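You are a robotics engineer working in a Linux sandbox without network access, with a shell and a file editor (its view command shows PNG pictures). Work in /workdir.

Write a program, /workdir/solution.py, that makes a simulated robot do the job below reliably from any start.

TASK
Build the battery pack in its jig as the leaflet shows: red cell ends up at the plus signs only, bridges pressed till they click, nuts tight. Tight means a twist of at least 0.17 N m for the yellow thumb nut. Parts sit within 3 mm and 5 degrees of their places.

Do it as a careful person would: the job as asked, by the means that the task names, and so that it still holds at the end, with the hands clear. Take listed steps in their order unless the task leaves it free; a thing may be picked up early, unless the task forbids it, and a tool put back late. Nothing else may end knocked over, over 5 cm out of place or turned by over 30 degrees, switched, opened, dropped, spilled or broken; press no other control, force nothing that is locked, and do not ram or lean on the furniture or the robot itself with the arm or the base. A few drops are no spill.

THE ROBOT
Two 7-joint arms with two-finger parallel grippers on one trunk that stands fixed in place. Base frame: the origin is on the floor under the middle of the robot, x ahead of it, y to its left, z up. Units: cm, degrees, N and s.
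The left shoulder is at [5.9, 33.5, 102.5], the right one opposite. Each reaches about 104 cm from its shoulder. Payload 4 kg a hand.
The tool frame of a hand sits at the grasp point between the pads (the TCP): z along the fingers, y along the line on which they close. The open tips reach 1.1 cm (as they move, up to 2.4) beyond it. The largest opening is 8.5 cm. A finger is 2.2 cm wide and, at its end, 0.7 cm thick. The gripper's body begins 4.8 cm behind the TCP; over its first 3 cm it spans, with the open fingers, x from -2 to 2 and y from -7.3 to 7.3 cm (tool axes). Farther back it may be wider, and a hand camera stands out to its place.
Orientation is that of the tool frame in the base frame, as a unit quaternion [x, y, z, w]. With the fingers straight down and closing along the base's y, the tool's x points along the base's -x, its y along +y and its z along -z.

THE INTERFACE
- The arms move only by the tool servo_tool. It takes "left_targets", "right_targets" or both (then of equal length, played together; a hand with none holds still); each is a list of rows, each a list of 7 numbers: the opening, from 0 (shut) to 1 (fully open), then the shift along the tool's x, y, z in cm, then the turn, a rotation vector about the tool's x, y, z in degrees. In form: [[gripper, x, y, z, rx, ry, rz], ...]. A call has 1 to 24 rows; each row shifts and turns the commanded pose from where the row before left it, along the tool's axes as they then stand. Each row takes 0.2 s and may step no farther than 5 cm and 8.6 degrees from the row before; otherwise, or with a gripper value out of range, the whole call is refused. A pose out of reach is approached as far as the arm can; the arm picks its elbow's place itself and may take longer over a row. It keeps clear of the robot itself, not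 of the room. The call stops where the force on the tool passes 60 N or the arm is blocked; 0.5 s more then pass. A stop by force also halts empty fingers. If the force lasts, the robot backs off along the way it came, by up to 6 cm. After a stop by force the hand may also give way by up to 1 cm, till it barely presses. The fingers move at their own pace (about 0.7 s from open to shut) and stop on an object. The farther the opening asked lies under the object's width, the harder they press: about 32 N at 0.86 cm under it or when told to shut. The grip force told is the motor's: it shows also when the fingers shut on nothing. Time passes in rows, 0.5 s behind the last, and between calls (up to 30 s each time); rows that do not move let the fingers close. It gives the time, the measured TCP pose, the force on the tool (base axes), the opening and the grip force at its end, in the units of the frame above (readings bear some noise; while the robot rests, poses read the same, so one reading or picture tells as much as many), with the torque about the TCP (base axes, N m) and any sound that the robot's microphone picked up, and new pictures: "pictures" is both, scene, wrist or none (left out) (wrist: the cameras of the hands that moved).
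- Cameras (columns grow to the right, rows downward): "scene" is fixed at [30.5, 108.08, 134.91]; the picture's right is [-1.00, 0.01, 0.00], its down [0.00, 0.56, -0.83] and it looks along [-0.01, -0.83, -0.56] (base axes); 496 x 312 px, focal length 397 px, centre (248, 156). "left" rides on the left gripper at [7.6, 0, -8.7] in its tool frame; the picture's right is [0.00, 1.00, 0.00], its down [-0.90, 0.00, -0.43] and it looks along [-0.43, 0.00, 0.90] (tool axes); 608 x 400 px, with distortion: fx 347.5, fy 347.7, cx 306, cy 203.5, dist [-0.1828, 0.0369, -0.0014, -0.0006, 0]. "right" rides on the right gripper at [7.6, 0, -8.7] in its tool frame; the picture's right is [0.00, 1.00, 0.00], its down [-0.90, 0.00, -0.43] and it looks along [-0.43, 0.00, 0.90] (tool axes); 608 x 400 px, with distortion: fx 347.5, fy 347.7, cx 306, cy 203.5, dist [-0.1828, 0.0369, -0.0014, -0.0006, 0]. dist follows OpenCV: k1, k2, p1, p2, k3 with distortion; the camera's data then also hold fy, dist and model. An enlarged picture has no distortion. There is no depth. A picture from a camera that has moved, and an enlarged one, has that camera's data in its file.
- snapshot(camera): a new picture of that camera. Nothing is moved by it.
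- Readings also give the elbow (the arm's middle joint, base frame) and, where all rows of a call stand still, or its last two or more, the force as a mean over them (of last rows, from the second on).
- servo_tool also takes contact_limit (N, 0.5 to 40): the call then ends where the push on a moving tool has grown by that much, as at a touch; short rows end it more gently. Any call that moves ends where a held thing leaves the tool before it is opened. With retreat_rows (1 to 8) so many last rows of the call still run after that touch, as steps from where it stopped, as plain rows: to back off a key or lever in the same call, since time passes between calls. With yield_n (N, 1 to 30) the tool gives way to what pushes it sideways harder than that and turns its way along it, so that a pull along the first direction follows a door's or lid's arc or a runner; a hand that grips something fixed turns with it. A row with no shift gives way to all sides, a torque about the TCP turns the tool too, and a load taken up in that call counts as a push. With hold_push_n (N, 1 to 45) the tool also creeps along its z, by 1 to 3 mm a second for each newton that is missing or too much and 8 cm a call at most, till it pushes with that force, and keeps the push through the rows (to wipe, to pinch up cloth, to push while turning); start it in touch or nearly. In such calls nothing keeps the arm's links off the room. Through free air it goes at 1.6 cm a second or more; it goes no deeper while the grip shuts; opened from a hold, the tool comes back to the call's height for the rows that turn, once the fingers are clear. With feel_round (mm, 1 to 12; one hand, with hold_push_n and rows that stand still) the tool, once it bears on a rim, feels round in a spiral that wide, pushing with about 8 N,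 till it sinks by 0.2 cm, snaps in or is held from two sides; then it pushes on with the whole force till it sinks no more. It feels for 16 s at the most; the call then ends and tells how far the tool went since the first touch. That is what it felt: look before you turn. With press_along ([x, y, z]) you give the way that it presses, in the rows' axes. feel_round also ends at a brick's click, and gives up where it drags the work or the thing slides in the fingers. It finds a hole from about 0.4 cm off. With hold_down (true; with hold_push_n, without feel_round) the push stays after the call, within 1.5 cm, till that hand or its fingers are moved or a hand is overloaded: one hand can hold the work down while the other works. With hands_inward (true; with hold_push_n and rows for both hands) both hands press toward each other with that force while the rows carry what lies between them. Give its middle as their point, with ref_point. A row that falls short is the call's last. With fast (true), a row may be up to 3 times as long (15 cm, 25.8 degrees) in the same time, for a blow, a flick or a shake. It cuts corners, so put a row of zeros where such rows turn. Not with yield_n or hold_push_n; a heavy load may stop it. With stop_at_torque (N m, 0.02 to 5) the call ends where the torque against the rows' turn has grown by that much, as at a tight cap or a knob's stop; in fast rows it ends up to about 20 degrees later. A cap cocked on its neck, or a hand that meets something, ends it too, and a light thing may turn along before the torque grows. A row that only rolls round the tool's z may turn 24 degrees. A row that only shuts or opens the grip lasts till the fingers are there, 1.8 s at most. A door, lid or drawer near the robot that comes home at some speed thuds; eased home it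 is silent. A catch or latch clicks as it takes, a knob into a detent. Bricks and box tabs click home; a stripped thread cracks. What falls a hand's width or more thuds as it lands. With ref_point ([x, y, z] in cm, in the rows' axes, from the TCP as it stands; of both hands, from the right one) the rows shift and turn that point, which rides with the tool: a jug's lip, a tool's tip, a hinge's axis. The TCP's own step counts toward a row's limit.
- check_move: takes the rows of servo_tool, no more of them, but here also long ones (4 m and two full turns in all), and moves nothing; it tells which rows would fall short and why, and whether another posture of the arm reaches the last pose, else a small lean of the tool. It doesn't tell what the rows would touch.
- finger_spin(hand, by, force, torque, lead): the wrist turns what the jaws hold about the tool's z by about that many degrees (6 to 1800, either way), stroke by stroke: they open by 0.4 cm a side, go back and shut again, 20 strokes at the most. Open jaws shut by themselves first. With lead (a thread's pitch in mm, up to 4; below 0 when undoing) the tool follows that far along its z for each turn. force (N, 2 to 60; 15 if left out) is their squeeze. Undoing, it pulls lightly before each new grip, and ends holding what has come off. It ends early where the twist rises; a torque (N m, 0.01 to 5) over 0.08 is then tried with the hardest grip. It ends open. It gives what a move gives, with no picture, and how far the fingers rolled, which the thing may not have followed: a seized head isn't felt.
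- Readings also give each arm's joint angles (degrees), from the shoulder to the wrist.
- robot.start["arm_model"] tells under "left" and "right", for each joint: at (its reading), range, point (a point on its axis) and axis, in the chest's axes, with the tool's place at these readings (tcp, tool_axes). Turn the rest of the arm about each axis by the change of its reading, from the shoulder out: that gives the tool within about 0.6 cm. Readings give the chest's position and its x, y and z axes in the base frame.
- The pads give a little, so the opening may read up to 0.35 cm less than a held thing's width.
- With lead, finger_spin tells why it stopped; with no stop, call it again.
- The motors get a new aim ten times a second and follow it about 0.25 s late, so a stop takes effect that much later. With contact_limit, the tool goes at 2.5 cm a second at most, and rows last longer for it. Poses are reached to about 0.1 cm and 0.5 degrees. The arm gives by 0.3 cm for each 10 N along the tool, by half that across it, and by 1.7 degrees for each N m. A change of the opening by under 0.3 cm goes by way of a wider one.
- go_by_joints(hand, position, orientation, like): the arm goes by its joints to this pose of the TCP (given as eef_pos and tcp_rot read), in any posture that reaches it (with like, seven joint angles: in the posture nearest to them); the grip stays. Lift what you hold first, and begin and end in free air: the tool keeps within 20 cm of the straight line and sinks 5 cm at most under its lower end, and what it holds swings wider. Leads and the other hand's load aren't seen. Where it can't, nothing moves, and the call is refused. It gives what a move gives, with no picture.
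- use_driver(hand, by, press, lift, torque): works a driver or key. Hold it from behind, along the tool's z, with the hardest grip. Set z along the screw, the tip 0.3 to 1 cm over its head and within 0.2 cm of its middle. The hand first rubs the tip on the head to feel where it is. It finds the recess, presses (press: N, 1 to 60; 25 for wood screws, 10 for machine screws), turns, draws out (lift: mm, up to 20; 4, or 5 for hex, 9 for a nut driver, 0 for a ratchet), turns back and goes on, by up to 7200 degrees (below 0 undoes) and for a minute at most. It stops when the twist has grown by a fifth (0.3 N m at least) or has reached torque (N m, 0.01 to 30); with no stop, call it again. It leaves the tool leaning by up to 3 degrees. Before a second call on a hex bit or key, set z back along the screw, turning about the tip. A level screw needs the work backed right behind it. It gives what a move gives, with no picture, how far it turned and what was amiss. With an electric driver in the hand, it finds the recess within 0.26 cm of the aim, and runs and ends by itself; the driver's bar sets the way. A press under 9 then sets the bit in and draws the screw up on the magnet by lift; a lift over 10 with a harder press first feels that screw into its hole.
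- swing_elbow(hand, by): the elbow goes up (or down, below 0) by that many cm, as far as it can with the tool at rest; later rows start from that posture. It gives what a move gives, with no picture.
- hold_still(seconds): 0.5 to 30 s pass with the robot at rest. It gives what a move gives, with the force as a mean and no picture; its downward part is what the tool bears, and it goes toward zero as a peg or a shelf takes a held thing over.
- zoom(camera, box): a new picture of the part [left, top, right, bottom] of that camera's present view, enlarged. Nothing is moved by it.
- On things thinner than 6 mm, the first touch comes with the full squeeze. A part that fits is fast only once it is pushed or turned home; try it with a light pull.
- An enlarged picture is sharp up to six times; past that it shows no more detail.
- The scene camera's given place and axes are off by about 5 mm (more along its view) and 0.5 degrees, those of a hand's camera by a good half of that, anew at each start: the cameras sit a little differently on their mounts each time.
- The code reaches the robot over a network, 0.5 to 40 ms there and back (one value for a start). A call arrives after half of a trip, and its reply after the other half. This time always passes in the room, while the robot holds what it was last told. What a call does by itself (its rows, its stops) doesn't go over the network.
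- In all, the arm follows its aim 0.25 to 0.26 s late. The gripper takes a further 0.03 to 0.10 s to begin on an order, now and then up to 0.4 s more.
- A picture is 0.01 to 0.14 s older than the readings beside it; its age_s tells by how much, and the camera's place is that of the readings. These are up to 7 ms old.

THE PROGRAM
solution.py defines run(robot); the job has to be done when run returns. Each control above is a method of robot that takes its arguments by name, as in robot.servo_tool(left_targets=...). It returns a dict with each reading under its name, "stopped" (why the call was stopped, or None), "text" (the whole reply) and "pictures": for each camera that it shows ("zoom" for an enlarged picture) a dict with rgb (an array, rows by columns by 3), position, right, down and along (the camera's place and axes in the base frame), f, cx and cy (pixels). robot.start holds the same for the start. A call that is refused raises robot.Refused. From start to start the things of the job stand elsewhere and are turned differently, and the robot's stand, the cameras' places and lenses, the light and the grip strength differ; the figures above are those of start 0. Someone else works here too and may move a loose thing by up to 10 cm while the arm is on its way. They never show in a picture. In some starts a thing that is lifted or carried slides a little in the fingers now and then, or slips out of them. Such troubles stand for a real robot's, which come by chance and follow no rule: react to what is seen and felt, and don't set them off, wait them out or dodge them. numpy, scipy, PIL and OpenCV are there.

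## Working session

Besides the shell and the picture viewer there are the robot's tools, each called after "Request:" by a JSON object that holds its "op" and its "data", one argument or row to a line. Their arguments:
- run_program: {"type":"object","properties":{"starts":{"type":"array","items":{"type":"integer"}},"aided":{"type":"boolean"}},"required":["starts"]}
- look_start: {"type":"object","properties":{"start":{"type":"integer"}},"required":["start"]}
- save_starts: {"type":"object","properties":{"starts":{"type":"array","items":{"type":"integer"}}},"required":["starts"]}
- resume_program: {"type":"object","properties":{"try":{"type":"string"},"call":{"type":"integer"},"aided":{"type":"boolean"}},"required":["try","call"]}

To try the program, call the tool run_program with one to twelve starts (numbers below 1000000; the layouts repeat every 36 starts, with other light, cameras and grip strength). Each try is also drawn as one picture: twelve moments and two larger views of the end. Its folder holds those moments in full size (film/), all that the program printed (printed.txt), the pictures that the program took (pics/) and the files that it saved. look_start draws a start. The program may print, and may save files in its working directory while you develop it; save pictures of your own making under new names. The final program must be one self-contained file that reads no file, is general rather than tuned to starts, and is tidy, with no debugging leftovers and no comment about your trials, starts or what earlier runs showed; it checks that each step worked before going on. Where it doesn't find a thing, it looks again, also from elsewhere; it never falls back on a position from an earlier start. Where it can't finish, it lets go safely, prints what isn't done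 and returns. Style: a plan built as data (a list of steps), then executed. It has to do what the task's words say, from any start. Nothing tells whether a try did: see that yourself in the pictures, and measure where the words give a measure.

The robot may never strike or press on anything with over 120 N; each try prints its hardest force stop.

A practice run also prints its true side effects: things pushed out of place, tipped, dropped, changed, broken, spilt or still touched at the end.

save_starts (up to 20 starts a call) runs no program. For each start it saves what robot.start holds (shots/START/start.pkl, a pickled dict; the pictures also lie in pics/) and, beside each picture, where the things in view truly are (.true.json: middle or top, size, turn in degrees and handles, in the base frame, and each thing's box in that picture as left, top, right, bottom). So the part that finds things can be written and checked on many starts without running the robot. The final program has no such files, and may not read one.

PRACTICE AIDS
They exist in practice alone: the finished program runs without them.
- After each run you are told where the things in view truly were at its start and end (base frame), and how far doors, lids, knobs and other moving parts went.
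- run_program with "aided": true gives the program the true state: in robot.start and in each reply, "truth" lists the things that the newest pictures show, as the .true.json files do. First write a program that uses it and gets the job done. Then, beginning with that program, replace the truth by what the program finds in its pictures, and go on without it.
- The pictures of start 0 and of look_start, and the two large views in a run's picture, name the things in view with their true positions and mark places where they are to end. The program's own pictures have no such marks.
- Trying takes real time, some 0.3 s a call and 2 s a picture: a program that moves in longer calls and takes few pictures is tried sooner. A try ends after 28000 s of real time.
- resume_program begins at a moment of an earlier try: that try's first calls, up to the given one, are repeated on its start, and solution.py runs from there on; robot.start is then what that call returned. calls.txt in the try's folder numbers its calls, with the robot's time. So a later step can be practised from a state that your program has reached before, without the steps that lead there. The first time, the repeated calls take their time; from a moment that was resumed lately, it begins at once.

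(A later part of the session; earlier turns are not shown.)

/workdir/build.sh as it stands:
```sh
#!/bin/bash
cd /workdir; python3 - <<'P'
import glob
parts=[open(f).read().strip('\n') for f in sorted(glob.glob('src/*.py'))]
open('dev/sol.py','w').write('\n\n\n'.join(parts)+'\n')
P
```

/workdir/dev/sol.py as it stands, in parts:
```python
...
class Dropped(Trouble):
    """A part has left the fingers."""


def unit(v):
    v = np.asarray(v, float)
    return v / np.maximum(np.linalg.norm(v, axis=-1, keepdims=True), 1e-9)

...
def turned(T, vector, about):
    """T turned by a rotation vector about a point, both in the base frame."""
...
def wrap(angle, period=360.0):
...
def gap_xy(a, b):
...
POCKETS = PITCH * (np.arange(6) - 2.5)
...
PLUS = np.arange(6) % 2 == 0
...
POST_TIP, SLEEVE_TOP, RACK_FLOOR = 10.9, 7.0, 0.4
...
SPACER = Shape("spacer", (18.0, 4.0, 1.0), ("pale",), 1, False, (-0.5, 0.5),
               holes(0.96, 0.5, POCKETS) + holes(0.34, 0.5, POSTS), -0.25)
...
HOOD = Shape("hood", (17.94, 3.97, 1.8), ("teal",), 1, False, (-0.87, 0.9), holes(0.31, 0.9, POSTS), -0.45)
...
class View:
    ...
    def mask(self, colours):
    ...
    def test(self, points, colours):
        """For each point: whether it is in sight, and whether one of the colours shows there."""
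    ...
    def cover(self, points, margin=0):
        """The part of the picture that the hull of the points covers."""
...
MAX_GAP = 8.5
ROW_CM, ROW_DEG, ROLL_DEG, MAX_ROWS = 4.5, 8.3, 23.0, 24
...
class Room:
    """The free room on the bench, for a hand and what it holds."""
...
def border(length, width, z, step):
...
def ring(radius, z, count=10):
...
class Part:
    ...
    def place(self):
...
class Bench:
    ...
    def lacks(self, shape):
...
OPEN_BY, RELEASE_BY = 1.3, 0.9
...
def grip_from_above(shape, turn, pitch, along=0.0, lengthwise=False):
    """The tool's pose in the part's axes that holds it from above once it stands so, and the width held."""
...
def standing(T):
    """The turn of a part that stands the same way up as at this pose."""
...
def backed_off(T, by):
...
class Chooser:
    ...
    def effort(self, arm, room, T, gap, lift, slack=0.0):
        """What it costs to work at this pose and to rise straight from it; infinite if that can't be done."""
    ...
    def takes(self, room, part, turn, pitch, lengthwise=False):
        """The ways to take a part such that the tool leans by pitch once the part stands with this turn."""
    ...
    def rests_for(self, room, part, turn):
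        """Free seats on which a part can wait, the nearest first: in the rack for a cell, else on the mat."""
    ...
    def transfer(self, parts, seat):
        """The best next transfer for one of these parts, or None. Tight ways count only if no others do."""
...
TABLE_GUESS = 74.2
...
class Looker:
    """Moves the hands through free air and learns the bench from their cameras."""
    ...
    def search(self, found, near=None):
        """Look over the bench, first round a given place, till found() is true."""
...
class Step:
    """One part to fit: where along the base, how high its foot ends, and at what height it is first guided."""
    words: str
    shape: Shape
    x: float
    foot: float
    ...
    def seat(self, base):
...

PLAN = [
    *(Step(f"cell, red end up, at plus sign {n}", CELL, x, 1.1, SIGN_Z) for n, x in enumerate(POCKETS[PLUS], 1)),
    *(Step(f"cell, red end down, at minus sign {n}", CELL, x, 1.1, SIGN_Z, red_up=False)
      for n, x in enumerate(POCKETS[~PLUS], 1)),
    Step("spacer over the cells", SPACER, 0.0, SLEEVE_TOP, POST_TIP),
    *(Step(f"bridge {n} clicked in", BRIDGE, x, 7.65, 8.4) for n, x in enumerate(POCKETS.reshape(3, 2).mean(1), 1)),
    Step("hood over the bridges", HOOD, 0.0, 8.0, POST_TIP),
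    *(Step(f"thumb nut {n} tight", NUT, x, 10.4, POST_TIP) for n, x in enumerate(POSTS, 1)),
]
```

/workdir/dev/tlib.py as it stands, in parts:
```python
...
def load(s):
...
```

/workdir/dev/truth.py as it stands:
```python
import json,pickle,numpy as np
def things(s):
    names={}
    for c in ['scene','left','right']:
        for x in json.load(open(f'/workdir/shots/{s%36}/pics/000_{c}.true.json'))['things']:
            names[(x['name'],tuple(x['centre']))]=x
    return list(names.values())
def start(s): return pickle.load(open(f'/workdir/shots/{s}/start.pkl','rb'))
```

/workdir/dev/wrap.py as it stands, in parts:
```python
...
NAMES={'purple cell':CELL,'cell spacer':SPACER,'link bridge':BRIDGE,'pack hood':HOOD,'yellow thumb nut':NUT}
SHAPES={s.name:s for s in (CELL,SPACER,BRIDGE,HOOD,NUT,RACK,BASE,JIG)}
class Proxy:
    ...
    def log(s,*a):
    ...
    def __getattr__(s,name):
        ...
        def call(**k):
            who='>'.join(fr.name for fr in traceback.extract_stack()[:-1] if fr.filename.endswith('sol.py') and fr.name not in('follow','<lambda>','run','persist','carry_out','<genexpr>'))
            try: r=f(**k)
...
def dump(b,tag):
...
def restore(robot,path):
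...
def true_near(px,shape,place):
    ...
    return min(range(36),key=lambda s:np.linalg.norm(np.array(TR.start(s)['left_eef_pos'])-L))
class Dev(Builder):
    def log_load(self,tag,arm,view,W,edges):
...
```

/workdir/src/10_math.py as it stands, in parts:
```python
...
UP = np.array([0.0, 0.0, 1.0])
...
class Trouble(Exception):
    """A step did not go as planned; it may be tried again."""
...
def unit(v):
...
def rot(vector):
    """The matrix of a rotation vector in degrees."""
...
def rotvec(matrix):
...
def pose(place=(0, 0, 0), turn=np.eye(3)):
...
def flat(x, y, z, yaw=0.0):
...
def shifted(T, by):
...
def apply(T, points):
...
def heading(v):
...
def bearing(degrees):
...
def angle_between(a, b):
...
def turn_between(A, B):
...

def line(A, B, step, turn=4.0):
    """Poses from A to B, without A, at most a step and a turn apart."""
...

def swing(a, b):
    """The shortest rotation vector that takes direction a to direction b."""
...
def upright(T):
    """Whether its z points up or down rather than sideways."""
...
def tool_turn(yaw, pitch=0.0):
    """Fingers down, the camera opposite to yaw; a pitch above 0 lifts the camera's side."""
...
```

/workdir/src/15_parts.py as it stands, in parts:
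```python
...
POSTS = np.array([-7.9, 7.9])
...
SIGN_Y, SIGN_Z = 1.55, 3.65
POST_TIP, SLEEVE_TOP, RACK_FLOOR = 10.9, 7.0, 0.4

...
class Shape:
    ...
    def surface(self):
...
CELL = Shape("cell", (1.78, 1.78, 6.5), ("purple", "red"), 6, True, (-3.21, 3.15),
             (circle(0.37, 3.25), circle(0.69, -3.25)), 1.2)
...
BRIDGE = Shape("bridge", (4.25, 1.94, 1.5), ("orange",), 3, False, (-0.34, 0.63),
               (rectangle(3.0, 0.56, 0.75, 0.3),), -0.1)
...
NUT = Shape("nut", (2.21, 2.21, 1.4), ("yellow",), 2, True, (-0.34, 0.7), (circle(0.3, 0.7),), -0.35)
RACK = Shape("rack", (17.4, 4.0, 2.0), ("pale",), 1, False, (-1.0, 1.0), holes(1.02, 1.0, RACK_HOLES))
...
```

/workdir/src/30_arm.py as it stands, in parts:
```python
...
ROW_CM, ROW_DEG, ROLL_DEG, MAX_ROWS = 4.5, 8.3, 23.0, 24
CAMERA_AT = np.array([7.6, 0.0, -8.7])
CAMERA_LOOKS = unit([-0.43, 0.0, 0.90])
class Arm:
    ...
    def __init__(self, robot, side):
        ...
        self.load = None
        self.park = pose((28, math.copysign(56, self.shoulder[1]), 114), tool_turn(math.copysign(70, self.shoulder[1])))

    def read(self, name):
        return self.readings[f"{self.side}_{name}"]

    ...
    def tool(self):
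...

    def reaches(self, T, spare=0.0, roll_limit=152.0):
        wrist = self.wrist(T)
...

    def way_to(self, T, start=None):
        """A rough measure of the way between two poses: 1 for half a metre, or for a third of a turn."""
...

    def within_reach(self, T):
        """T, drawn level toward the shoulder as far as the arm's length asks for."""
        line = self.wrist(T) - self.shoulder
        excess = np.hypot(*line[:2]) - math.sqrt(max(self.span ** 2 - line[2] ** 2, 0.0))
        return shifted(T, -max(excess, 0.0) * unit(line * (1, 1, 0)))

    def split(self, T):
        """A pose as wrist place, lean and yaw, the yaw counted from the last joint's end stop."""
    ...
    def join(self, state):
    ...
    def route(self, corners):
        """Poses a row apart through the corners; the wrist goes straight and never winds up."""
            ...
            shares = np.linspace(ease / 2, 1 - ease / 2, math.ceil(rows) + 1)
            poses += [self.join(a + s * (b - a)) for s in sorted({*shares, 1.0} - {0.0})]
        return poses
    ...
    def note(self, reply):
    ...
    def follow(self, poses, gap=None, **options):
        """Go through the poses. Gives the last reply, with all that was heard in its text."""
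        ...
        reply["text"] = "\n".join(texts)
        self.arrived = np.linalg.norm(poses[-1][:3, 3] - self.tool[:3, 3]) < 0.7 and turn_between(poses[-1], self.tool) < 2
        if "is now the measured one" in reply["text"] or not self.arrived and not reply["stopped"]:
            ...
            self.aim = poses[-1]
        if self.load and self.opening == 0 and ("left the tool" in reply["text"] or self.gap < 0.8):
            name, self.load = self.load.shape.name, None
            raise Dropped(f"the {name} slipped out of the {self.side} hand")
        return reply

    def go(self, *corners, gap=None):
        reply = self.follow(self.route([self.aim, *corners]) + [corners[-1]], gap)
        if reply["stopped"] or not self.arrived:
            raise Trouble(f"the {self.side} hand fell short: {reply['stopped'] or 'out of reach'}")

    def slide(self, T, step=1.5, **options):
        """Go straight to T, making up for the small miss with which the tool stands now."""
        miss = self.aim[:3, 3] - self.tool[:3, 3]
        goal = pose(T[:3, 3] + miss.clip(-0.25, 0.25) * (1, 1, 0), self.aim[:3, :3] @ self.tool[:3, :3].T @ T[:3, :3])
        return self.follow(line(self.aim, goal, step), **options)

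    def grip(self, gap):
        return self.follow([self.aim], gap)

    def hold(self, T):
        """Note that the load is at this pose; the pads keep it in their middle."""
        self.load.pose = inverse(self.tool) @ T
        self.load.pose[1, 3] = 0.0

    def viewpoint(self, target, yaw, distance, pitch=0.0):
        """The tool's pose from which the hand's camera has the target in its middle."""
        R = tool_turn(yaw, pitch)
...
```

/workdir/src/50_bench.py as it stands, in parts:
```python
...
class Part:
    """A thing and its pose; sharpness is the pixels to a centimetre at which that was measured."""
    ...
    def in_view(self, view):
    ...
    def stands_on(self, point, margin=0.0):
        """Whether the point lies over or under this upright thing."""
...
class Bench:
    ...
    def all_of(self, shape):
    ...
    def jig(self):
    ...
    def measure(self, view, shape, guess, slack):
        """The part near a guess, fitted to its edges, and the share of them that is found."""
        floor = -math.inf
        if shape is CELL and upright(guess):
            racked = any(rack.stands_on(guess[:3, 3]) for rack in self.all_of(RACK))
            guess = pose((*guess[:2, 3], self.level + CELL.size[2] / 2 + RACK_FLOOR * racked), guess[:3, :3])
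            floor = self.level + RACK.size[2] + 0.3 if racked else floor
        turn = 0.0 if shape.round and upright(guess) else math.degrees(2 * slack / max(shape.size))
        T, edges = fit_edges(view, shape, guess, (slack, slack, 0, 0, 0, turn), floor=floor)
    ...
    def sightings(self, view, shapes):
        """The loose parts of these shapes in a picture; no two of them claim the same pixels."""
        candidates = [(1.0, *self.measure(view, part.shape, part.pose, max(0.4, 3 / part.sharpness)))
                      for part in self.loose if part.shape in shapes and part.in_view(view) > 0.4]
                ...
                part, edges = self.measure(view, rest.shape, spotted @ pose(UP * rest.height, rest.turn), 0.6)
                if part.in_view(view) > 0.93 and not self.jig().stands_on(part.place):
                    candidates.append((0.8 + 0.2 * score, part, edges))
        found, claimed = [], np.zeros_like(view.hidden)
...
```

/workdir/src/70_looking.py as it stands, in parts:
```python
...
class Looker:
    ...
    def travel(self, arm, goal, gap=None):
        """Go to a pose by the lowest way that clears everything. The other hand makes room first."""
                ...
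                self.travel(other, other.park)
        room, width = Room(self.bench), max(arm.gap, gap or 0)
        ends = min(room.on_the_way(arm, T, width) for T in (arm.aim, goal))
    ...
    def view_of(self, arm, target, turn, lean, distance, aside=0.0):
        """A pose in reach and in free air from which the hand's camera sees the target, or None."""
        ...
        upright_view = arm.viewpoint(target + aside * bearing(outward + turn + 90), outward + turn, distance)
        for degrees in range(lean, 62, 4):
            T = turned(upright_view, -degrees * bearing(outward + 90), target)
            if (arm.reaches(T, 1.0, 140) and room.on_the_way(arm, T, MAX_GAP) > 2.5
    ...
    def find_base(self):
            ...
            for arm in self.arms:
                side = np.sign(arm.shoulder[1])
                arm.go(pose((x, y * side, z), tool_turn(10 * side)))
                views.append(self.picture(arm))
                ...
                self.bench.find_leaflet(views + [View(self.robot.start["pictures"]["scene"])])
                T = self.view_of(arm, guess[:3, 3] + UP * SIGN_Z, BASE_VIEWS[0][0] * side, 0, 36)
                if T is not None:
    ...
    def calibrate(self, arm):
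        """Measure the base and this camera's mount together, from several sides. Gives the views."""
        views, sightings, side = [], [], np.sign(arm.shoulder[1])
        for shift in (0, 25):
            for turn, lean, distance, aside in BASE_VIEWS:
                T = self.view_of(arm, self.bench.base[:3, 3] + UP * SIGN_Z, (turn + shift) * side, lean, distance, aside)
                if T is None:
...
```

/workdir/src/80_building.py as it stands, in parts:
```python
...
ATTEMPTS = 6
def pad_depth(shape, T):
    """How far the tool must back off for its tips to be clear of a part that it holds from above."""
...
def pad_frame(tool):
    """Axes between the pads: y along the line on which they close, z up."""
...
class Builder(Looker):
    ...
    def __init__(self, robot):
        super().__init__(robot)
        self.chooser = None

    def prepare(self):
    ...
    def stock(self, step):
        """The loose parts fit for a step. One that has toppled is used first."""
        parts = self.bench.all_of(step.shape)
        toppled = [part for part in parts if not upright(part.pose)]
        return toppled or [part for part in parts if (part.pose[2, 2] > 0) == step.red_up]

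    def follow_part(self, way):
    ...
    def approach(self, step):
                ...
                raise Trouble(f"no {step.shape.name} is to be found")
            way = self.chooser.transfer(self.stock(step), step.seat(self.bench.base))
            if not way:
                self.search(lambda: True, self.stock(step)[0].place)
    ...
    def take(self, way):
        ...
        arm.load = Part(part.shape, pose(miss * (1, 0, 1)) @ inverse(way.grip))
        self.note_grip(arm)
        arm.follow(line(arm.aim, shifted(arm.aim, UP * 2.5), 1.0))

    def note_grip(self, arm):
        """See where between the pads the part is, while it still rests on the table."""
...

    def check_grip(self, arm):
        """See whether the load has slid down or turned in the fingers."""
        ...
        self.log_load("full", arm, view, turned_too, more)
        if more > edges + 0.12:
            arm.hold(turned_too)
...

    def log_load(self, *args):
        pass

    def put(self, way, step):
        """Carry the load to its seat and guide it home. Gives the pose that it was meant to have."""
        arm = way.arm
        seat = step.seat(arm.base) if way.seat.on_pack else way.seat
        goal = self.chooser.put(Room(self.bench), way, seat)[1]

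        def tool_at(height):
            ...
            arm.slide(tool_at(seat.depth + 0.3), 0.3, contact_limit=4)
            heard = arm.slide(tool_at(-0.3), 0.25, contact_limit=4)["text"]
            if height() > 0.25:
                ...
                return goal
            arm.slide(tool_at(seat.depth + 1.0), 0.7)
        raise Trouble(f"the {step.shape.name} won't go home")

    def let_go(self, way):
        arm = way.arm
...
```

View /workdir/m.png

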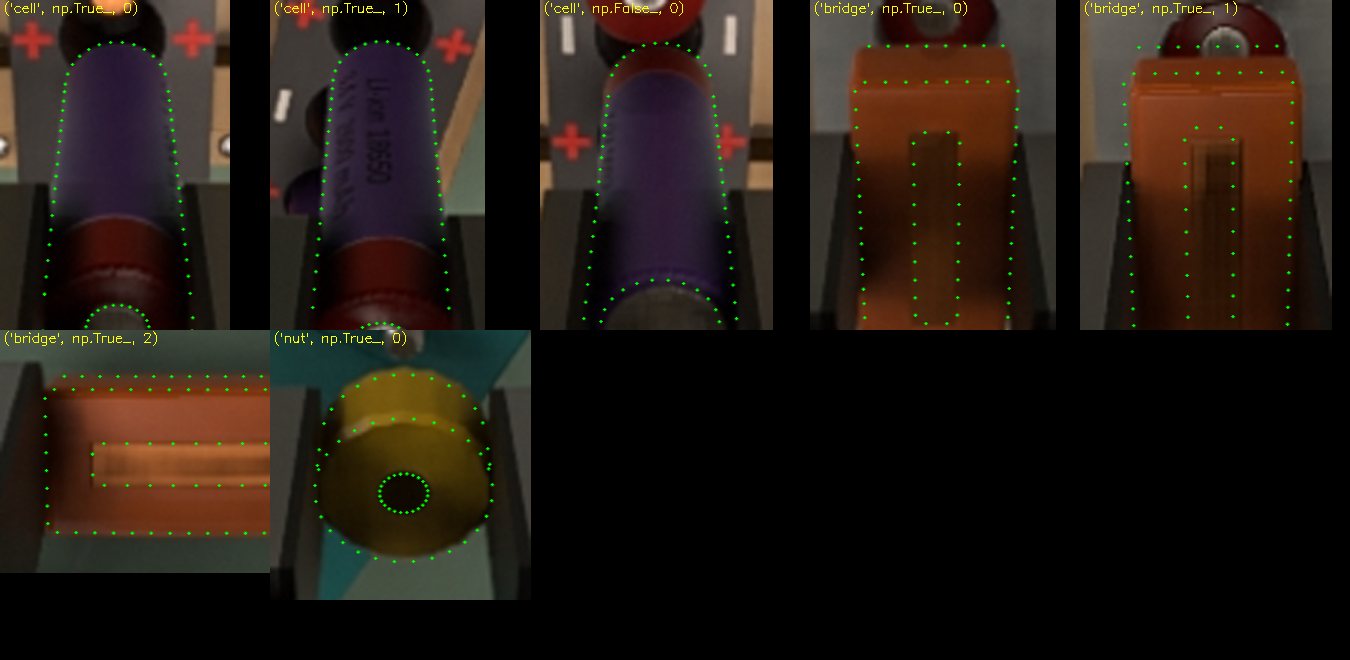

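```bash
cd /workdir; python3 - <<'P'
def edit(path,*pairs):
    s=open(path).read()
    for a,b in pairs:
        if isinstance(a,tuple):
            i=s.index(a[0]); j=s.index(a[1],i) if a[1] else len(s); s=s[:i]+b+s[j:]
        else:
            assert s.count(a)==1,(path,a,s.count(a)); s=s.replace(a,b)
    open(path,'w').write(s)
import inspect
open('dev/ed.py','w').write('''def edit(path,*pairs):
    path='/workdir/src/'+path+'.py' if '/' not in path else path
    s=open(path).read()
    for a,b in pairs:
        if isinstance(a,tuple):
            i=s.index(a[0]); j=s.index(a[1],i) if a[1] else len(s); s=s[:i]+b+s[j:]
        else:
            assert s.count(a)==1,(path,a,s.count(a)); s=s.replace(a,b)
    open(path,'w').write(s)
''')
edit('src/10_math.py',(('def line(A','def swing'),'''def between(A, B, share):
    vector = rotvec(B[:3, :3] @ A[:3, :3].T)
    return pose(A[:3, 3] + (B - A)[:3, 3] * share, rot(vector * share) @ A[:3, :3])


def line(A, B, step, turn=4.0):
    """Poses from A to B, without A, at most a step and a turn apart."""
    count = max(math.ceil(np.linalg.norm((B - A)[:3, 3]) / step), math.ceil(turn_between(A, B) / turn), 1)
    return [between(A, B, (i + 1) / count) for i in range(count)]


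'''))
edit('src/30_arm.py',
('CAMERA_AT =','FOLDED_REACH, LEAST_SHOULDER_ANGLE = 29.0, 11.0\nPARK_JOINTS = [-46, 16, 0, 80, 0, 84, 0]\nCAMERA_AT ='),
(('        self.park =','\n    def read'),'''        self.outward = np.sign(self.shoulder[1])
        self.park = pose((35, 64 * self.outward, 108), tool_turn(226 * self.outward))
'''),
(('    def reaches(','    def way_to'),'''    def overreach(self, T):
        """How far the wrist is too far out from the shoulder, and how far too near to it or over it."""
        x, y, z = self.wrist(T) - self.shoulder
        elbow = self.upper * bearing(90 - LEAST_SHOULDER_ANGLE)
        farthest, folded, overhead = np.sqrt(np.maximum(
            [self.span ** 2 - z ** 2, FOLDED_REACH ** 2 - z ** 2, self.fore ** 2 - (z - elbow[1]) ** 2], 0))
        return math.hypot(x, y) - farthest, max(folded, elbow[0] + overhead) - math.hypot(x, y)

    def reaches(self, T, spare=0.0, roll_limit=152.0):
        wrist = self.wrist(T)
        if np.linalg.norm(wrist - self.shoulder) > self.span - spare + 1e-6 or self.overreach(T)[1] > 0.5 - 2 * min(spare, 0):
            return False
        bend = angle_between(wrist - self.elbow(T), T[:3, 2])
        return 8.0 < bend < self.bend_limit and abs(self.roll(T)) < roll_limit

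'''),
(('    def within_reach(','    def split'),'''    def within_reach(self, T):
        """T, moved level toward the shoulder or away from it as far as the arm asks for."""
        far, near = np.maximum(self.overreach(T), 0)
        return shifted(T, (near - far) * unit((self.wrist(T) - self.shoulder) * (1, 1, 0)))

'''),
('poses += [self.join(a + s * (b - a)) for s in sorted({*shares, 1.0} - {0.0})]',
 'poses += [self.within_reach(self.join(a + s * (b - a))) for s in shares if 0 < s < 1] + [self.join(b)]'),
(('        self.arrived =','        if self.load and'),'''        if "is now the measured one" in reply["text"] or "out of reach" in reply["text"]:
            self.aim = self.tool
        elif reply["stopped"] or "hold_push_n" in options:
            nearest = min(poses, key=lambda T: np.linalg.norm(T[:3] - self.tool[:3]))
            self.aim = self.tool if "stop_at_torque" in options else pose(self.tool[:3, 3], nearest[:3, :3])
        else:
            self.aim = between(poses[-1], self.tool, 0.7)
'''),
(('    def go(self','    def grip('),'''    def go(self, *corners, gap=None):
        reply = self.follow(self.route([self.aim, *corners]) or corners[-1:], gap)
        if reply["stopped"] or np.linalg.norm((self.tool - corners[-1])[:3, 3]) > 2 or turn_between(self.tool, corners[-1]) > 5:
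            raise Trouble(f"the {self.side} hand fell short: {reply['stopped'] or 'out of reach'}")

    def slide(self, T, step=1.5, **options):
        return self.follow(line(self.aim, T, step), **options)

    def raise_elbow(self):
        """Bring back an elbow that has strayed to the side."""
        stray = np.linalg.norm(self.read("elbow") - self.elbow(self.tool))
        if stray > 12:
            self.note(self.robot.swing_elbow(hand=self.side, by=float(stray)))

    def unwind(self):
        """Go to the parking place by the joints, which puts the whole arm into its usual posture."""
        self.note(self.robot.go_by_joints(hand=self.side, position=self.park[:3, 3].tolist(), like=PARK_JOINTS,
                                          orientation=Rotation.from_matrix(self.park[:3, :3]).as_quat().tolist()))
        self.aim = self.tool

'''))
edit('src/70_looking.py',
('''                side = np.sign(arm.shoulder[1])
                arm.go(pose((x, y * side, z), tool_turn(10 * side)))''','''                arm.go(arm.within_reach(pose((x, y * arm.outward, z), tool_turn(20 * arm.outward))))'''),
('BASE_VIEWS[0][0] * side, 0, 36)','BASE_VIEWS[0][0] * arm.outward, 0, 36)'),
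('''views, sightings, side = [], [], np.sign(arm.shoulder[1])''','views, sightings = [], []'),
('''                T = self.view_of(arm, self.bench.base[:3, 3] + UP * SIGN_Z, (turn + shift) * side, lean, distance, aside)''',
 '''                target = self.bench.base[:3, 3] + UP * SIGN_Z
                T = self.view_of(arm, target, (turn + shift) * arm.outward, lean, distance, aside)'''),
('''        room, width = Room(self.bench), max''','''        arm.raise_elbow()
        room, width = Room(self.bench), max'''),
('''        for degrees in range(lean, 62, 4):
''','''        too_near = arm.overreach(upright_view)[1] > 0
        for degrees in range(0, -30, -4) if too_near and not lean else range(lean, 62, 4):
'''))
edit('src/15_parts.py',('POST_TIP, SLEEVE_TOP, RACK_FLOOR = 10.9, 7.0, 0.4','POST_TIP, SLEEVE_TOP, RACK_FLOOR, MAT_THICKNESS = 10.9, 7.0, 0.4, 0.2'))
edit('src/50_bench.py',
('''        floor = -math.inf
        if shape is CELL and upright(guess):
            racked = any(rack.stands_on(guess[:3, 3]) for rack in self.all_of(RACK))
            guess = pose((*guess[:2, 3], self.level + CELL.size[2] / 2 + RACK_FLOOR * racked), guess[:3, :3])
            floor = self.level + RACK.size[2] + 0.3 if racked else floor
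''','''        round_it = apply(flat(*guess[:2, 3], self.level, heading(guess[:3, 0])), border(*np.add(shape.size[:2], 1), 0, 0.5))
        wood, mat = (view.test(round_it, (colour,))[1].sum() for colour in ("wood", "mat"))
        racked = shape is CELL and upright(guess) and any(rack.stands_on(guess[:3, 3]) for rack in self.all_of(RACK))
        foot = self.level + (RACK_FLOOR if racked else -MAT_THICKNESS * (wood > 4 * mat + 3))
        guess = pose((*guess[:2, 3], foot + shape.size[2 if upright(guess) else 1] / 2), guess[:3, :3])
        floor = self.level + RACK.size[2] + 0.3 if racked else -math.inf
'''),
('''                if part.in_view(view) > 0.93 and not self.jig().stands_on(part.place):
''','''                if part.in_view(view) > 0.93 and not self.jig().stands_on(part.place) and not mistaken(part):
'''),
('''        candidates = [(1.0,''','''        def mistaken(new):
            own = view.cover(new.surface()) & view.mask(new.shape.colours)
            return (own & fitted).sum() > 0.3 * own.sum()

        fitted = np.any([view.hidden, *(view.cover(part.surface(), 1) for part in self.fitted if part.shape in shapes)], 0)
        candidates = [(1.0,'''))
edit('src/80_building.py',
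('''        self.note_grip(arm)
''',''),
(('    def note_grip','    def check_grip'),''),
(('        if more > edges','    def log_load'),'''        if edges < 0.62 and more > edges + 0.15:
            arm.hold(turned_too)
        elif edges > 0.4 and abs(slid[2, 3] - T[2, 3]) > 0.25:
            arm.hold(slid)

'''),
(('            heard = arm.slide','            arm.slide(tool_at(seat.depth + 1.0)'),'''            heard = arm.slide(tool_at(-0.8), 0.25, contact_limit=4)["text"]
            down = list(-arm.aim[2, :3])
            if height() > 0.35:
                heard += arm.follow([arm.aim] * 3, hold_push_n=8, feel_round=3, press_along=down)["text"]
            clicks = step.shape is BRIDGE and seat.on_pack
            if clicks and height() < 0.6 and "heard: snap" not in heard:
                heard += arm.follow([arm.aim] * 6, hold_push_n=15, press_along=down)["text"]
            if "heard: snap" in heard if clicks else height() < 0.35:
                return goal
'''))
P
cat > src/85_nuts.py <<'P'

# ---------------------------------------------------------------- running the nuts down

STROKE_STEP = 11.0
NUT_HOME = 9.8


class Fitter(Builder):
    """Also screws the thumb nuts down."""

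    def stroke_round(self, nut):
        """The arm and the poses of the longest stroke round a nut, with no more lean than it takes."""
        room, strokes = Room(self.bench, nut), []
        for arm, pitch in itertools.product(self.arms, (0, 8, 15, 22, 30, 38, 45)):
            grip, width = grip_from_above(NUT, np.eye(3), pitch)
            yaws = heading(arm.shoulder - nut.place) + STROKE_STEP * np.arange(12, -13, -1)
            poses = [flat(*nut.place, yaw) @ grip for yaw in yaws]
            for fits, run in itertools.groupby(
                    poses, lambda T: self.chooser.effort(arm, room, T, width + OPEN_BY, 2.0) < math.inf):
                run = list(run)
                if fits and len(run) > 3:
                    strokes.append((len(run) - pitch / 4 - 3 * arm.way_to(run[0]), arm, run))
        if not strokes:
            raise Trouble("no hand can turn the nut")
        return max(strokes, key=lambda stroke: stroke[0])[1:]
P
cat > solution.py <<'P'
import sys; sys.path.insert(0,'/workdir/dev')
from wrap import *
def run(robot):
    b=restore(robot,glob.glob('/workdir/runs/015_start12/state_*_step12.pkl')[0]); px=b.robot; b.__class__=Fitter
    robot.start=px.hold_still(seconds=0.5)
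    for a in b.arms:
        a.note(robot.start); a.aim=a.tool; a.outward=np.sign(a.shoulder[1]); a.park=pose((35,64*a.outward,108),tool_turn(226*a.outward))
    for k,x in enumerate(POSTS):
        nut=Part(NUT,b.arms[0].base@pose((x,0,NUT_HOME+.7))); b.bench.fitted=[p for p in b.bench.fitted if p.shape is not NUT]
        arm,run=b.stroke_round(nut); print(arm.side,len(run))
        b.travel(arm,shifted(run[0],UP*4),3.5); arm.slide(run[0],0.5,contact_limit=4)
        def roll(deg,step): 
            n=math.ceil(abs(deg)/step); return [arm.aim@pose(turn=rot((0,0,deg*(i+1)/n))) for i in range(n)]
        def tr(): px.snapshot(camera=arm.side); t=true_near(px,NUT,nut.place); px.log('    TRUE',t['centre'],t['yaw'],t['tilt'])
        for n in range(12):
            arm.grip(1.9 if k else 0)
            arm.slide(arm.aim@pose((0,0,.1)))
            r=arm.follow(roll(264,22 if k or n<7 else 6),stop_at_torque=0.1); tr()
            if r['stopped']: break
            arm.grip(3.2); arm.follow(roll(-264,22)); arm.slide(run[0])
        arm.grip(3.2); arm.slide(shifted(arm.aim,UP*.05)); arm.follow(roll(-40,22)); tr(); arm.grip(0)
        if k==0:
            for n in range(16):
                arm.follow(roll(4,2)+roll(4,4)*3)
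                if n%4==3: tr()
        else:
            for t in (.22,.22,.3,.4):
                arm.follow(roll(30,3),stop_at_torque=t); arm.grip(3.2); tr(); arm.grip(0)
        arm.grip(3.2); tr(); arm.slide(shifted(arm.aim,UP*4))
P
./build.sh; tail -1 runs/015_start12/calls.txt
```

```text
258 384.8 s servo_tool
```

Request:
{"op": "resume_program", "data": {
  "try": "015_start12",
  "call": 258,
  "aided": true
}}

```text
start 12: the program ran to its end; ended at 676 s after 181 calls; force stops 0; side effects: none; picture: runs/016_start12/film.png
truly, at the start (base frame, cm): purple cell middle [69.3, 12.5, 77.4], turned -38.0 degrees; purple cell middle [68.2, 22.3, 77.8], turned -135.0 degrees; purple cell middle [59.4, 27.9, 77.4], turned -73.0 degrees; purple cell middle [64.3, 18.3, 77.8], turned -135.0 degrees; purple cell middle [55.8, 2.9, 77.4], turned -16.0 degrees; purple cell middle [62.3, 16.3, 77.8], turned -135.0 degrees; cell spacer middle [43.4, -0.6, 74.7], turned -24.0 degrees; pack hood middle [47.6, -20.9, 75.1], turned 139.0 degrees; link bridge middle [76.4, 18.7, 74.9], turned -105.0 degrees; link bridge middle [74.5, -4.4, 74.9], turned -125.0 degrees; link bridge middle [84.0, 11.6, 74.9], turned 73.0 degrees; yellow thumb nut middle [35.3, -8.2, 74.9], turned -170.0 degrees; yellow thumb nut middle [55.7, -14.9, 74.9], turned 11.0 degrees; pack base middle [61.5, -2.8, 79.9], turned -135.0 degrees; leaflet middle [83.2, -22.0, 87.5], turned -139.0 degrees
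truly, at the end (base frame, cm): purple cell middle [57.4, -6.9, 78.5], turned -166.0 degrees; cell spacer middle [61.6, -2.8, 81.7], turned 45.0 degrees; pack hood middle [61.5, -2.8, 83.1], turned -135.0 degrees; yellow thumb nut middle [55.9, -8.4, 84.7], turned 168.0 degrees; yellow thumb nut middle [67.2, 2.7, 84.7], turned -14.0 degrees; pack base middle [61.5, -2.8, 79.9], turned -135.0 degrees; leaflet middle [83.2, -22.0, 87.5], turned -139.0 degrees
left 25
left 25
```

```bash
cd /workdir
python3 - <<'P'
import re
prev=''
for l in open('runs/016_start12/log.txt'):
    if 'snapshot' in l: continue
    m=re.search(r'^\[(\d+) (\d+)s\] (.*?) ?[lr] servo_ (\d+) (.*?)\[.*F (\[.*?\]) M (\[.*?\]) g (\S+) (\S+) ?(.*)',l)
    if 'TRUE' in l: print('   ',l.split('TRUE')[1].strip(),end='\n'); continue
    if m and ('torque' in m[5] or m[4]=='5' or 'heard' in m[10]): print(m[1],m[2],m[4],m[5].replace("'stop_at_torque': ",''),'F',m[6],'Mz',m[7].split(',')[2][:-1],m[8],m[9],m[10][:95],end=';' if m[4]!='5' else '\n')
P
```

```text
251 406 12 {0.1}  F [-0.5, 0.8, 3.4] Mz  -0.02 2.24 30.8 ;    [67.1, 2.7, 85.2] 123.0 0
258 419 12 {0.1}  F [-1.2, -0.1, 2.1] Mz  0.0 2.24 30.6 ;    [67.2, 2.7, 85.1] -142.0 0
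265 432 12 {0.1}  F [0.2, -0.5, 0.2] Mz  0.04 2.28 30.7 ;    [67.1, 2.8, 85.1] -46.0 0
272 445 12 {0.1}  F [0.7, 1.5, 2.2] Mz  0.01 2.29 30.7 ;    [67.1, 2.7, 85.0] 50.0 0
279 458 12 {0.1}  F [0.2, 0.8, 2.1] Mz  -0.02 2.27 31.1 ;    [67.1, 2.7, 84.9] 145.0 0
286 471 12 {0.1}  F [-0.4, 1.1, 2.3] Mz  -0.02 2.2 30.9 ;    [67.1, 2.7, 84.8] -118.0 0
293 484 12 {0.1}  F [0.1, 0.2, 2.8] Mz  0.01 2.23 30.5 ;    [67.1, 2.7, 84.8] -22.0 0
300 498 24 {0.1}  F [0.6, -0.3, 2.9] Mz  0.02 2.27 31.0 ;301 502 20 {0.1}  F [0.0, 0.5, 0.0] Mz  -0.01 2.27 31.2 ;    [67.0, 2.7, 84.7] 73.0 0
308 513 24 {0.1}  F [-0.9, -0.1, 0.7] Mz  -0.06 2.28 31.0 stopped in row 9 (left hand): the torque grew by the amount asked; the commanded pose is now th;    [67.1, 2.8, 84.7] 24.0 0
    [67.1, 2.8, 84.7] 24.0 0
315 519 5   F [-0.4, -0.2, -1.4] Mz  0.04 2.23 30.7 
316 521 5   F [-0.2, -1.6, -1.1] Mz  0.03 2.23 30.9 
317 523 5   F [0.8, -0.7, 0.8] Mz  0.08 2.23 31.2 
318 524 5   F [0.0, -0.5, -1.4] Mz  0.1 2.23 30.6 
    [67.1, 2.7, 84.7] 8.0 0
320 526 5   F [0.8, -0.6, -0.8] Mz  0.13 2.23 30.8 
321 527 5   F [1.6, -1.0, 0.2] Mz  0.16 2.23 30.5 
322 529 5   F [1.5, -0.2, 0.3] Mz  0.17 2.23 31.2 
323 530 5   F [-0.1, -0.5, 0.5] Mz  0.17 2.23 30.8 
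    [67.1, 2.7, 84.7] -7.0 0
325 532 5   F [-0.3, -0.9, -0.7] Mz  0.25 2.23 30.4 
326 533 5   F [-0.3, -0.7, -0.6] Mz  0.19 2.28 30.8 
327 535 5   F [2.1, 1.5, 0.0] Mz  0.18 2.28 30.6 
328 536 5   F [-0.4, -0.4, 0.7] Mz  0.2 2.28 31.1 
    [67.1, 2.7, 84.7] -13.0 0
330 538 5   F [-0.2, -0.3, -0.3] Mz  0.16 2.28 30.5 
331 540 5   F [1.0, -0.8, -0.7] Mz  0.1 2.28 30.2 
332 541 5   F [0.2, 0.0, 0.8] Mz  0.12 2.28 31.4 
333 542 5   F [-0.6, 0.8, -0.4] Mz  0.14 2.25 31.3 
    [67.1, 2.7, 84.7] -14.0 0
    [67.1, 2.7, 84.7] -14.0 0
342 557 12 {0.1}  F [-1.2, -0.2, -0.3] Mz  0.0 2.26 11.8 ;    [55.9, -8.4, 85.2] -60.0 0
349 569 12 {0.1}  F [0.3, -0.3, 3.3] Mz  -0.02 2.26 9.7 ;    [55.9, -8.4, 85.1] 36.0 0
356 582 12 {0.1}  F [0.2, 0.4, 2.9] Mz  0.03 2.28 11.4 ;    [55.9, -8.5, 85.1] 134.0 0
363 595 12 {0.1}  F [-2.1, -0.5, 0.3] Mz  -0.05 2.24 8.5 ;    [56.0, -8.4, 85.0] -128.0 0
370 607 12 {0.1}  F [0.5, 0.4, 0.2] Mz  -0.01 2.23 9.5 ;    [55.9, -8.5, 84.9] -33.0 0
377 620 12 {0.1}  F [1.4, 1.5, -0.9] Mz  0.04 2.29 10.6 ;    [55.9, -8.5, 84.8] 62.0 0
384 632 12 {0.1}  F [-0.3, -0.6, 0.5] Mz  0.03 2.26 11.9 ;    [55.9, -8.4, 84.8] 158.0 0
391 644 12 {0.1}  F [-0.2, -0.8, 0.3] Mz  -0.04 2.25 10.9 ;    [55.9, -8.4, 84.7] -102.0 0
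398 654 12 {0.1}  F [1.1, 0.1, 1.7] Mz  -0.08 2.21 8.6 stopped in row 4 (left hand): the torque grew by the amount asked; the commanded pose is now th;    [56.0, -8.4, 84.7] -163.0 0
    [56.0, -8.4, 84.7] -163.0 0
405 660 10 {0.22}  F [0.4, 0.2, 0.7] Mz  -0.14 2.29 31.1 stopped in row 5 (left hand): the torque grew by the amount asked; the commanded pose is now th;    [55.9, -8.4, 84.7] -174.0 0
409 664 10 {0.22}  F [0.7, -1.4, 0.0] Mz  -0.14 2.25 31.0 stopped in row 5 (left hand): the torque grew by the amount asked; the commanded pose is now th;    [55.9, -8.4, 84.7] -175.0 0
413 668 10 {0.3}  F [0.6, 0.7, 0.3] Mz  -0.11 2.23 30.9 stopped in row 4 (left hand): the torque grew by the amount asked; the commanded pose is now th;    [55.9, -8.4, 84.7] 177.0 0
417 672 10 {0.4}  F [0.8, 0.3, -0.1] Mz  -0.02 2.24 30.3 stopped in row 5 (left hand): the torque grew by the amount asked; the commanded pose is now th;    [55.9, -8.4, 84.7] 168.0 0
    [55.9, -8.4, 84.7] 168.0 0
```

```bash
cd /workdir
python3 - <<'P'
import sys; sys.path.insert(0,'dev')
from ed import edit
edit('85_nuts',
('''STROKE_STEP = 11.0
NUT_HOME = 9.8
''','''STROKE_STEP, LIGHT_GRIP = 11.0, 1.9
NUT_HOME, THREAD_TURNS, THREAD_PITCH = 9.8, 6.0, 0.1
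SEATING_TWIST, PROVING_TWIST, FINAL_TURN = 0.1, 0.24, 12.0
'''),
('''    """Also screws the thumb nuts down."""
''','''    """Also screws the thumb nuts down."""

    def __init__(self, robot):
        super().__init__(robot)
        self.turns = {}
'''))
open('src/85_nuts.py','a').write('''
    def turn(self, arm, nut, degrees, row, **options):
        """Turn the hand clockwise round the nut. Gives the degrees turned, and whether the twist stopped it."""
        start, count = arm.aim, math.ceil(abs(degrees) / row)
        angles = degrees * np.arange(1, count + 1) / count
        if start[2, 2] < -0.998:
            poses = [start @ flat(0, 0, 0, angle) for angle in angles]
        else:
            poses = [turned(start, -UP * angle, nut.place) for angle in angles]
        stopped = arm.follow(poses, **options)["stopped"]
        if stopped and "torque grew" not in stopped:
            raise Trouble(f"the hand was stopped while it turned the nut: {stopped}")
        return min(zip(angles, poses), key=lambda step: turn_between(step[1], arm.tool))[0], bool(stopped)

    def pinch(self, arm, nut, at, gap):
        """Open, go back round the nut to the start of the stroke, and take hold again."""
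        arm.grip(NUT.size[0] + OPEN_BY)
        self.turn(arm, nut, (heading(arm.aim[:3, 1]) - heading(at[:3, 1]) - 30) % 360 - 330, ROLL_DEG)
        arm.slide(at)
        arm.grip(gap)
        if abs(arm.gap - NUT.size[0]) > 0.25:
            raise Trouble("the nut is not between the fingers")

    def screw_down(self, step):
        """Run the nut down with a light grip; once it resists, tighten it with the full one."""
        nut = min((part for part in self.bench.fitted if part.shape is NUT),
                  key=lambda part: gap_xy(part.place, step.seat(self.bench.base).pose[:3, 3]))
        nut.pose = step.seat(self.bench.base).pose
        arm, stroke = self.stroke_round(nut)
        start, span = stroke[0], STROKE_STEP * (len(stroke) - 1)
        self.travel(arm, arm.within_reach(shifted(start, UP * 4)), NUT.size[0] + OPEN_BY)
        if arm.slide(start, 0.5, contact_limit=4)["stopped"]:
            raise Trouble("the fingers can't get round the nut")
        made, resists = self.turns.setdefault(nut, [0.0]), False
        for _ in range(math.ceil(2 * THREAD_TURNS * 360 / span) + 4):
            self.pinch(arm, nut, start, 0 if resists else LIGHT_GRIP)
            if resists:
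                twist = PROVING_TWIST - np.clip(arm.read("torque")[2], -0.12, 0.06)
                degrees, tight = self.turn(arm, nut, min(span - FINAL_TURN, 60), 2.5, stop_at_torque=twist)
                if tight and made[0] < THREAD_TURNS - 1.5:
                    raise Trouble("the nut binds before it is down")
                if tight:
                    self.turn(arm, nut, FINAL_TURN, 2.0)
                    return self.let_go(arm, NUT)
                resists = False
            else:
                arm.slide(shifted(arm.aim, -UP * THREAD_PITCH))
                degrees, resists = self.turn(arm, nut, span, ROLL_DEG, stop_at_torque=SEATING_TWIST)
                resists |= made[0] + degrees / 360 > THREAD_TURNS + 0.3
            made[0] += degrees / 360
        raise Trouble("the nut turns without getting tight")
''')
edit('80_building',
(('    def let_go',None),'''    def let_go(self, arm, shape):
        arm.load = None
        arm.grip(arm.gap + RELEASE_BY + 0.15)
        arm.slide(backed_off(arm.tool, pad_depth(shape, arm.tool)), 1.0)

    def shows_seated(self, view, step):
        """Whether the picture shows the part's upper face at its seat; None if that is out of sight."""
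        T, (length, width, height) = step.seat(self.bench.base).pose, step.shape.size
        face = ring(0.36 * width, 0) if step.shape.round else border(length - 0.5, width - 0.7, 0, 0.5)
        face = apply(T, face) + UP * height / 2
        if step.shape is CELL and not step.red_up:
            seen, red = view.test(face, ("red",))
            share = (1 - 2 * red.mean()) * (view.test(T[:3, 3] + ring(0.85, height / 2 - 0.1), ("purple",))[1].mean() > 0.1)
        else:
            seen, own = view.test(face, step.shape.colours[-1:])
            share = own.sum() / max(seen.sum(), 1)
        self.log_load("seated", share, seen.mean())
        return share > 0.4 if seen.mean() > 0.4 else None

    def fit(self, step):
        """Bring a part to its seat, by way of resting places if need be, and see that it stays there."""
        for _ in range(4):
            self.way = way = self.approach(step)
            self.take(way)
            goal = self.put(way, step.seat(way.arm.base) if way.seat.on_pack else way.seat)
            self.let_go(way.arm, step.shape)
            if way.seat.on_pack:
                self.shows_seated(self.picture(way.arm), step)
                self.bench.fitted.append(Part(step.shape, goal))
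                return
            self.bench.loose.append(Part(step.shape, goal, 5.0))
        raise Trouble(f"the {step.shape.name} can't be brought to the pack")

    def set_aside(self, arm):
        """Put the load down on a free place."""
        room, shape, T = Room(self.bench), arm.load.shape, arm.tool @ arm.load.pose
        rests = itertools.islice(self.chooser.rests_for(room, Part(shape, T), standing(T)), 300)
        rest = next((rest for rest in rests if self.chooser.put(room, self.way, rest)[0] < math.inf), None)
        if rest is None:
            raise Trouble(f"there is no place to put the {shape.name} down")
        goal = self.put(self.way, rest)
        self.let_go(arm, shape)
        self.bench.loose.append(Part(shape, goal, 5.0))

    def recover(self, trouble):
        """Get the hands empty and into free air, and look for whatever has fallen."""
        for arm in self.arms:
            if arm.load:
                arm.slide(shifted(arm.aim, UP * 2.5), 1.0)
                self.set_aside(arm)
            if arm.aim[2, 3] < TABLE_GUESS + 20:
                arm.grip(min(max(arm.gap, arm.opening) + RELEASE_BY * (arm.opening < arm.gap), MAX_GAP))
                arm.slide(arm.within_reach(shifted(backed_off(arm.aim, 3), UP * 3)), 2.0)
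        if isinstance(trouble, Dropped):
            self.robot.hold_still(seconds=2)
            self.search(lambda: not self.bench.lacks(trouble.shape), trouble.place)
'''),
('''    def put(self, way, step):''','''    def put(self, way, seat):'''),
('''        arm = way.arm
        seat = step.seat(arm.base) if way.seat.on_pack else way.seat
''','''        arm, shape = way.arm, way.part.shape
'''),
('clicks = step.shape is BRIDGE','clicks = shape is BRIDGE'),
('''f"the {step.shape.name} won't go home"''','''f"the {shape.name} won't go home"'''),
('        self.chooser = None\n','        self.chooser = self.way = None\n'),
('''        """The loose parts fit for a step. One that has toppled is used first."""
        parts = self.bench.all_of(step.shape)
        toppled = [part for part in parts if not upright(part.pose)]
        return toppled or [part for part in parts if (part.pose[2, 2] > 0) == step.red_up]
''','''        """The loose parts fit for a step: those that have toppled, and those that stand the right way up."""
        parts = self.bench.all_of(step.shape)
        return [part for part in parts if not upright(part.pose) or (part.pose[2, 2] > 0) == step.red_up]
'''),
('''            way = self.chooser.transfer(self.stock(step), step.seat(self.bench.base))
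''','''            parts, seat = self.stock(step), step.seat(self.bench.base)
            toppled = [part for part in parts if not upright(part.pose)]
            way = self.chooser.transfer(toppled, seat) or self.chooser.transfer(parts, seat)
'''))
edit('10_math',('''    """A part has left the fingers."""
''','''    """A part has left the fingers."""

    def __init__(self, shape, place):
        super().__init__(f"the {shape.name} slipped out of the fingers")
        self.shape, self.place = shape, place
'''))
edit('30_arm',('''            name, self.load = self.load.shape.name, None
            raise Dropped(f"the {name} slipped out of the {self.side} hand")''','''            shape, self.load = self.load.shape, None
            raise Dropped(shape, self.tool[:3, 3])'''))
edit('90_plan',
('''    """One part to fit: where along the base, how high its foot ends, and at what height it is first guided."""
    words: str
''','''    """One thing to do with a part: where along the base, how high its foot ends, and from what height it is guided."""
    words: str
    action: object
'''),
(('PLAN = [',None),'''PLAN = [
    *(Step(f"cell, red end up, at plus sign {n}", Fitter.fit, CELL, x, 1.1, SIGN_Z)
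      for n, x in enumerate(POCKETS[PLUS], 1)),
    *(Step(f"cell, red end down, at minus sign {n}", Fitter.fit, CELL, x, 1.1, SIGN_Z, red_up=False)
      for n, x in enumerate(POCKETS[~PLUS], 1)),
    Step("spacer over the cells", Fitter.fit, SPACER, 0.0, SLEEVE_TOP, POST_TIP),
    *(Step(f"bridge {n} clicked in", Fitter.fit, BRIDGE, x, 7.65, 8.4)
      for n, x in enumerate(POCKETS.reshape(3, 2).mean(1), 1)),
    Step("hood over the bridges", Fitter.fit, HOOD, 0.0, 8.0, POST_TIP),
    *(step for n, x in enumerate(POSTS, 1) for step in (
        Step(f"thumb nut {n} on its post", Fitter.fit, NUT, x, 10.4, POST_TIP),
        Step(f"thumb nut {n} tight", Fitter.screw_down, NUT, x, NUT_HOME, POST_TIP))),
]


def persist(fitter, action, *arguments):
    """Do something; after each trouble, set things straight and try again. True once it is done."""
    trouble = None
    for _ in range(ATTEMPTS):
        try:
            if trouble:
                fitter.recover(trouble)
            action(fitter, *arguments)
            return True
        except (Trouble, fitter.robot.Refused) as error:
            trouble = error
            print(f"Trouble: {trouble}.")
    return False


def run(robot):
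    fitter = Fitter(robot)
    left = list(PLAN)
    if persist(fitter, Fitter.prepare):
        while left and persist(fitter, left[0].action, left[0]):
            left.pop(0)
    persist(fitter, Fitter.withdraw)
    print("Not done: " + "; ".join(step.words for step in left) + "." if left else "The pack is built.")
'''))
open('src/80_building.py','a').write('''
    def withdraw(self):
        """Let go of everything and take both hands away."""
        self.recover(None)
        for arm in self.arms if self.bench else ():
            self.travel(arm, arm.park)
''')
s=open('dev/wrap.py').read()
s=s[:s.index('class Dev(Builder)')]+'''def log_load(self,tag,*a):
    px=self.robot
    if tag=='seated': return px.log('   SEATED %.2f %.2f'%a)
    arm,view,W,edges=a
    N=arm.tool@arm.load.pose; t=true_near(px,arm.load.shape,W[:3,3]); F=pad_frame(arm.tool)[:3,:3]
    tr=None if t is None else (np.array(t['centre'])-N[:3,3])@F
    px.log('   LOAD',tag,arm.load.shape.name,'pitch %.0f'%angle_between(arm.tool[:3,2],-UP),'fit',(W-N)[:3,3]@F,'turn %.1f'%(rotvec(W[:3,:3]@N[:3,:3].T)@F)[1],'e %.2f'%edges,'true',tr,t and t['tilt'])
    if tag!='full': pickle.dump(dict(tag=tag,pic=px.pic,err=arm.camera_error,mat=view.mat,tool=arm.tool,gap=arm.gap,load=arm.load.pose,shape=arm.load.shape.name,t=t,truth=px.truth,level=self.bench.level,base=arm.base),open(f'load_{px.n:03d}.pkl','wb'))
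Builder.log_load=log_load
def brief(px,shape=None): return [(t['name'][-4:],t['centre'],t['yaw'],t['tilt']) for t in px.truth or [] if t['name'] in NAMES and (shape is None or NAMES[t['name']] is shape)]
_recover=Builder.recover
def recover(self,trouble):
    px=self.robot
    if trouble: px.log('TROUBLE',trouble); dump(self,'trouble')
    _recover(self,trouble)
    if isinstance(trouble,Dropped): px.log('AFTER DROP',trouble.shape.name,trouble.place,brief(px,trouble.shape),'lacks',self.bench.lacks(trouble.shape))
Builder.recover=recover
_persist=sol.persist
def persist(f,action,*a):
    px=f.robot; i=PLAN.index(a[0]) if a else action.__name__
    dump(f,f'step{i}'); ok=_persist(f,action,*a)
    px.log('DONE' if ok else 'FAILED',i,'real',round(time.time()-px.t0),[np.array(x.read('joint angles')).round().astype(int).tolist() for x in f.arms])
    if i=='prepare' and ok: px.log('prep',[x.base[:3,3] for x in f.arms],[round(heading(x.base[:3,0]),1) for x in f.arms],{s.name:len(f.bench.all_of(s)) for s in SHAPES.values()})
    return ok
sol.persist=persist
_pic=Looker.picture
def picture(self,arm):
    v=_pic(self,arm); px=self.robot
    pickle.dump(dict(pic=px.pic,err=arm.camera_error,mat=v.mat,tool=arm.tool,gap=arm.gap,loaded=bool(arm.load),truth=px.truth,side=arm.side),open(f'pic_{px.n:03d}.pkl','wb'))
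    return v
Looker.picture=picture
def dev_run(robot):
    sol.print=lambda *a: (px.log('PRINT',*a), print(str(a[0])[:70]) if not a[0].startswith('Trouble') else None)
    px=Proxy(robot); sol.run(px)
def dev_resume(robot,path,first):
    f=restore(robot,path); px=f.robot
    sol.print=lambda *a: (px.log('PRINT',*a), print(str(a[0])[:70]))
    return f
'''
s=s.replace("('follow','<lambda>','run','persist','carry_out','<genexpr>')","('follow','<lambda>','run','persist','fit','<genexpr>','slide','go','picture','screw_down')")
open('dev/wrap.py','w').write(s)
P
cat > solution.py <<'P'
import sys; sys.path.insert(0,'/workdir/dev')
from wrap import dev_run as run
P
cp solution.py dev/solution_dev.py
cat > dev/sumr.sh <<'P'
#!/bin/bash
# summary of a batch
for d in /workdir/runs/$1_*; do echo "== $(basename $d) $(grep -c . $d/calls.txt) calls; $(grep -E 'DONE|FAILED' $d/log.txt | tail -1 | cut -d' ' -f1-6)"; grep -E 'TROUBLE|AFTER|FAILED|REFUSED|swing_' $d/log.txt | sed -E "s/, /,/g; s/'//g; s/  +/ /g" | cut -c1-${2:-150} | head -${3:-8}; done
P
chmod +x dev/sumr.sh; ./build.sh; python3 -c "
import sys; sys.path.insert(0,'dev'); import wrap"
```

```text
(no output)
```

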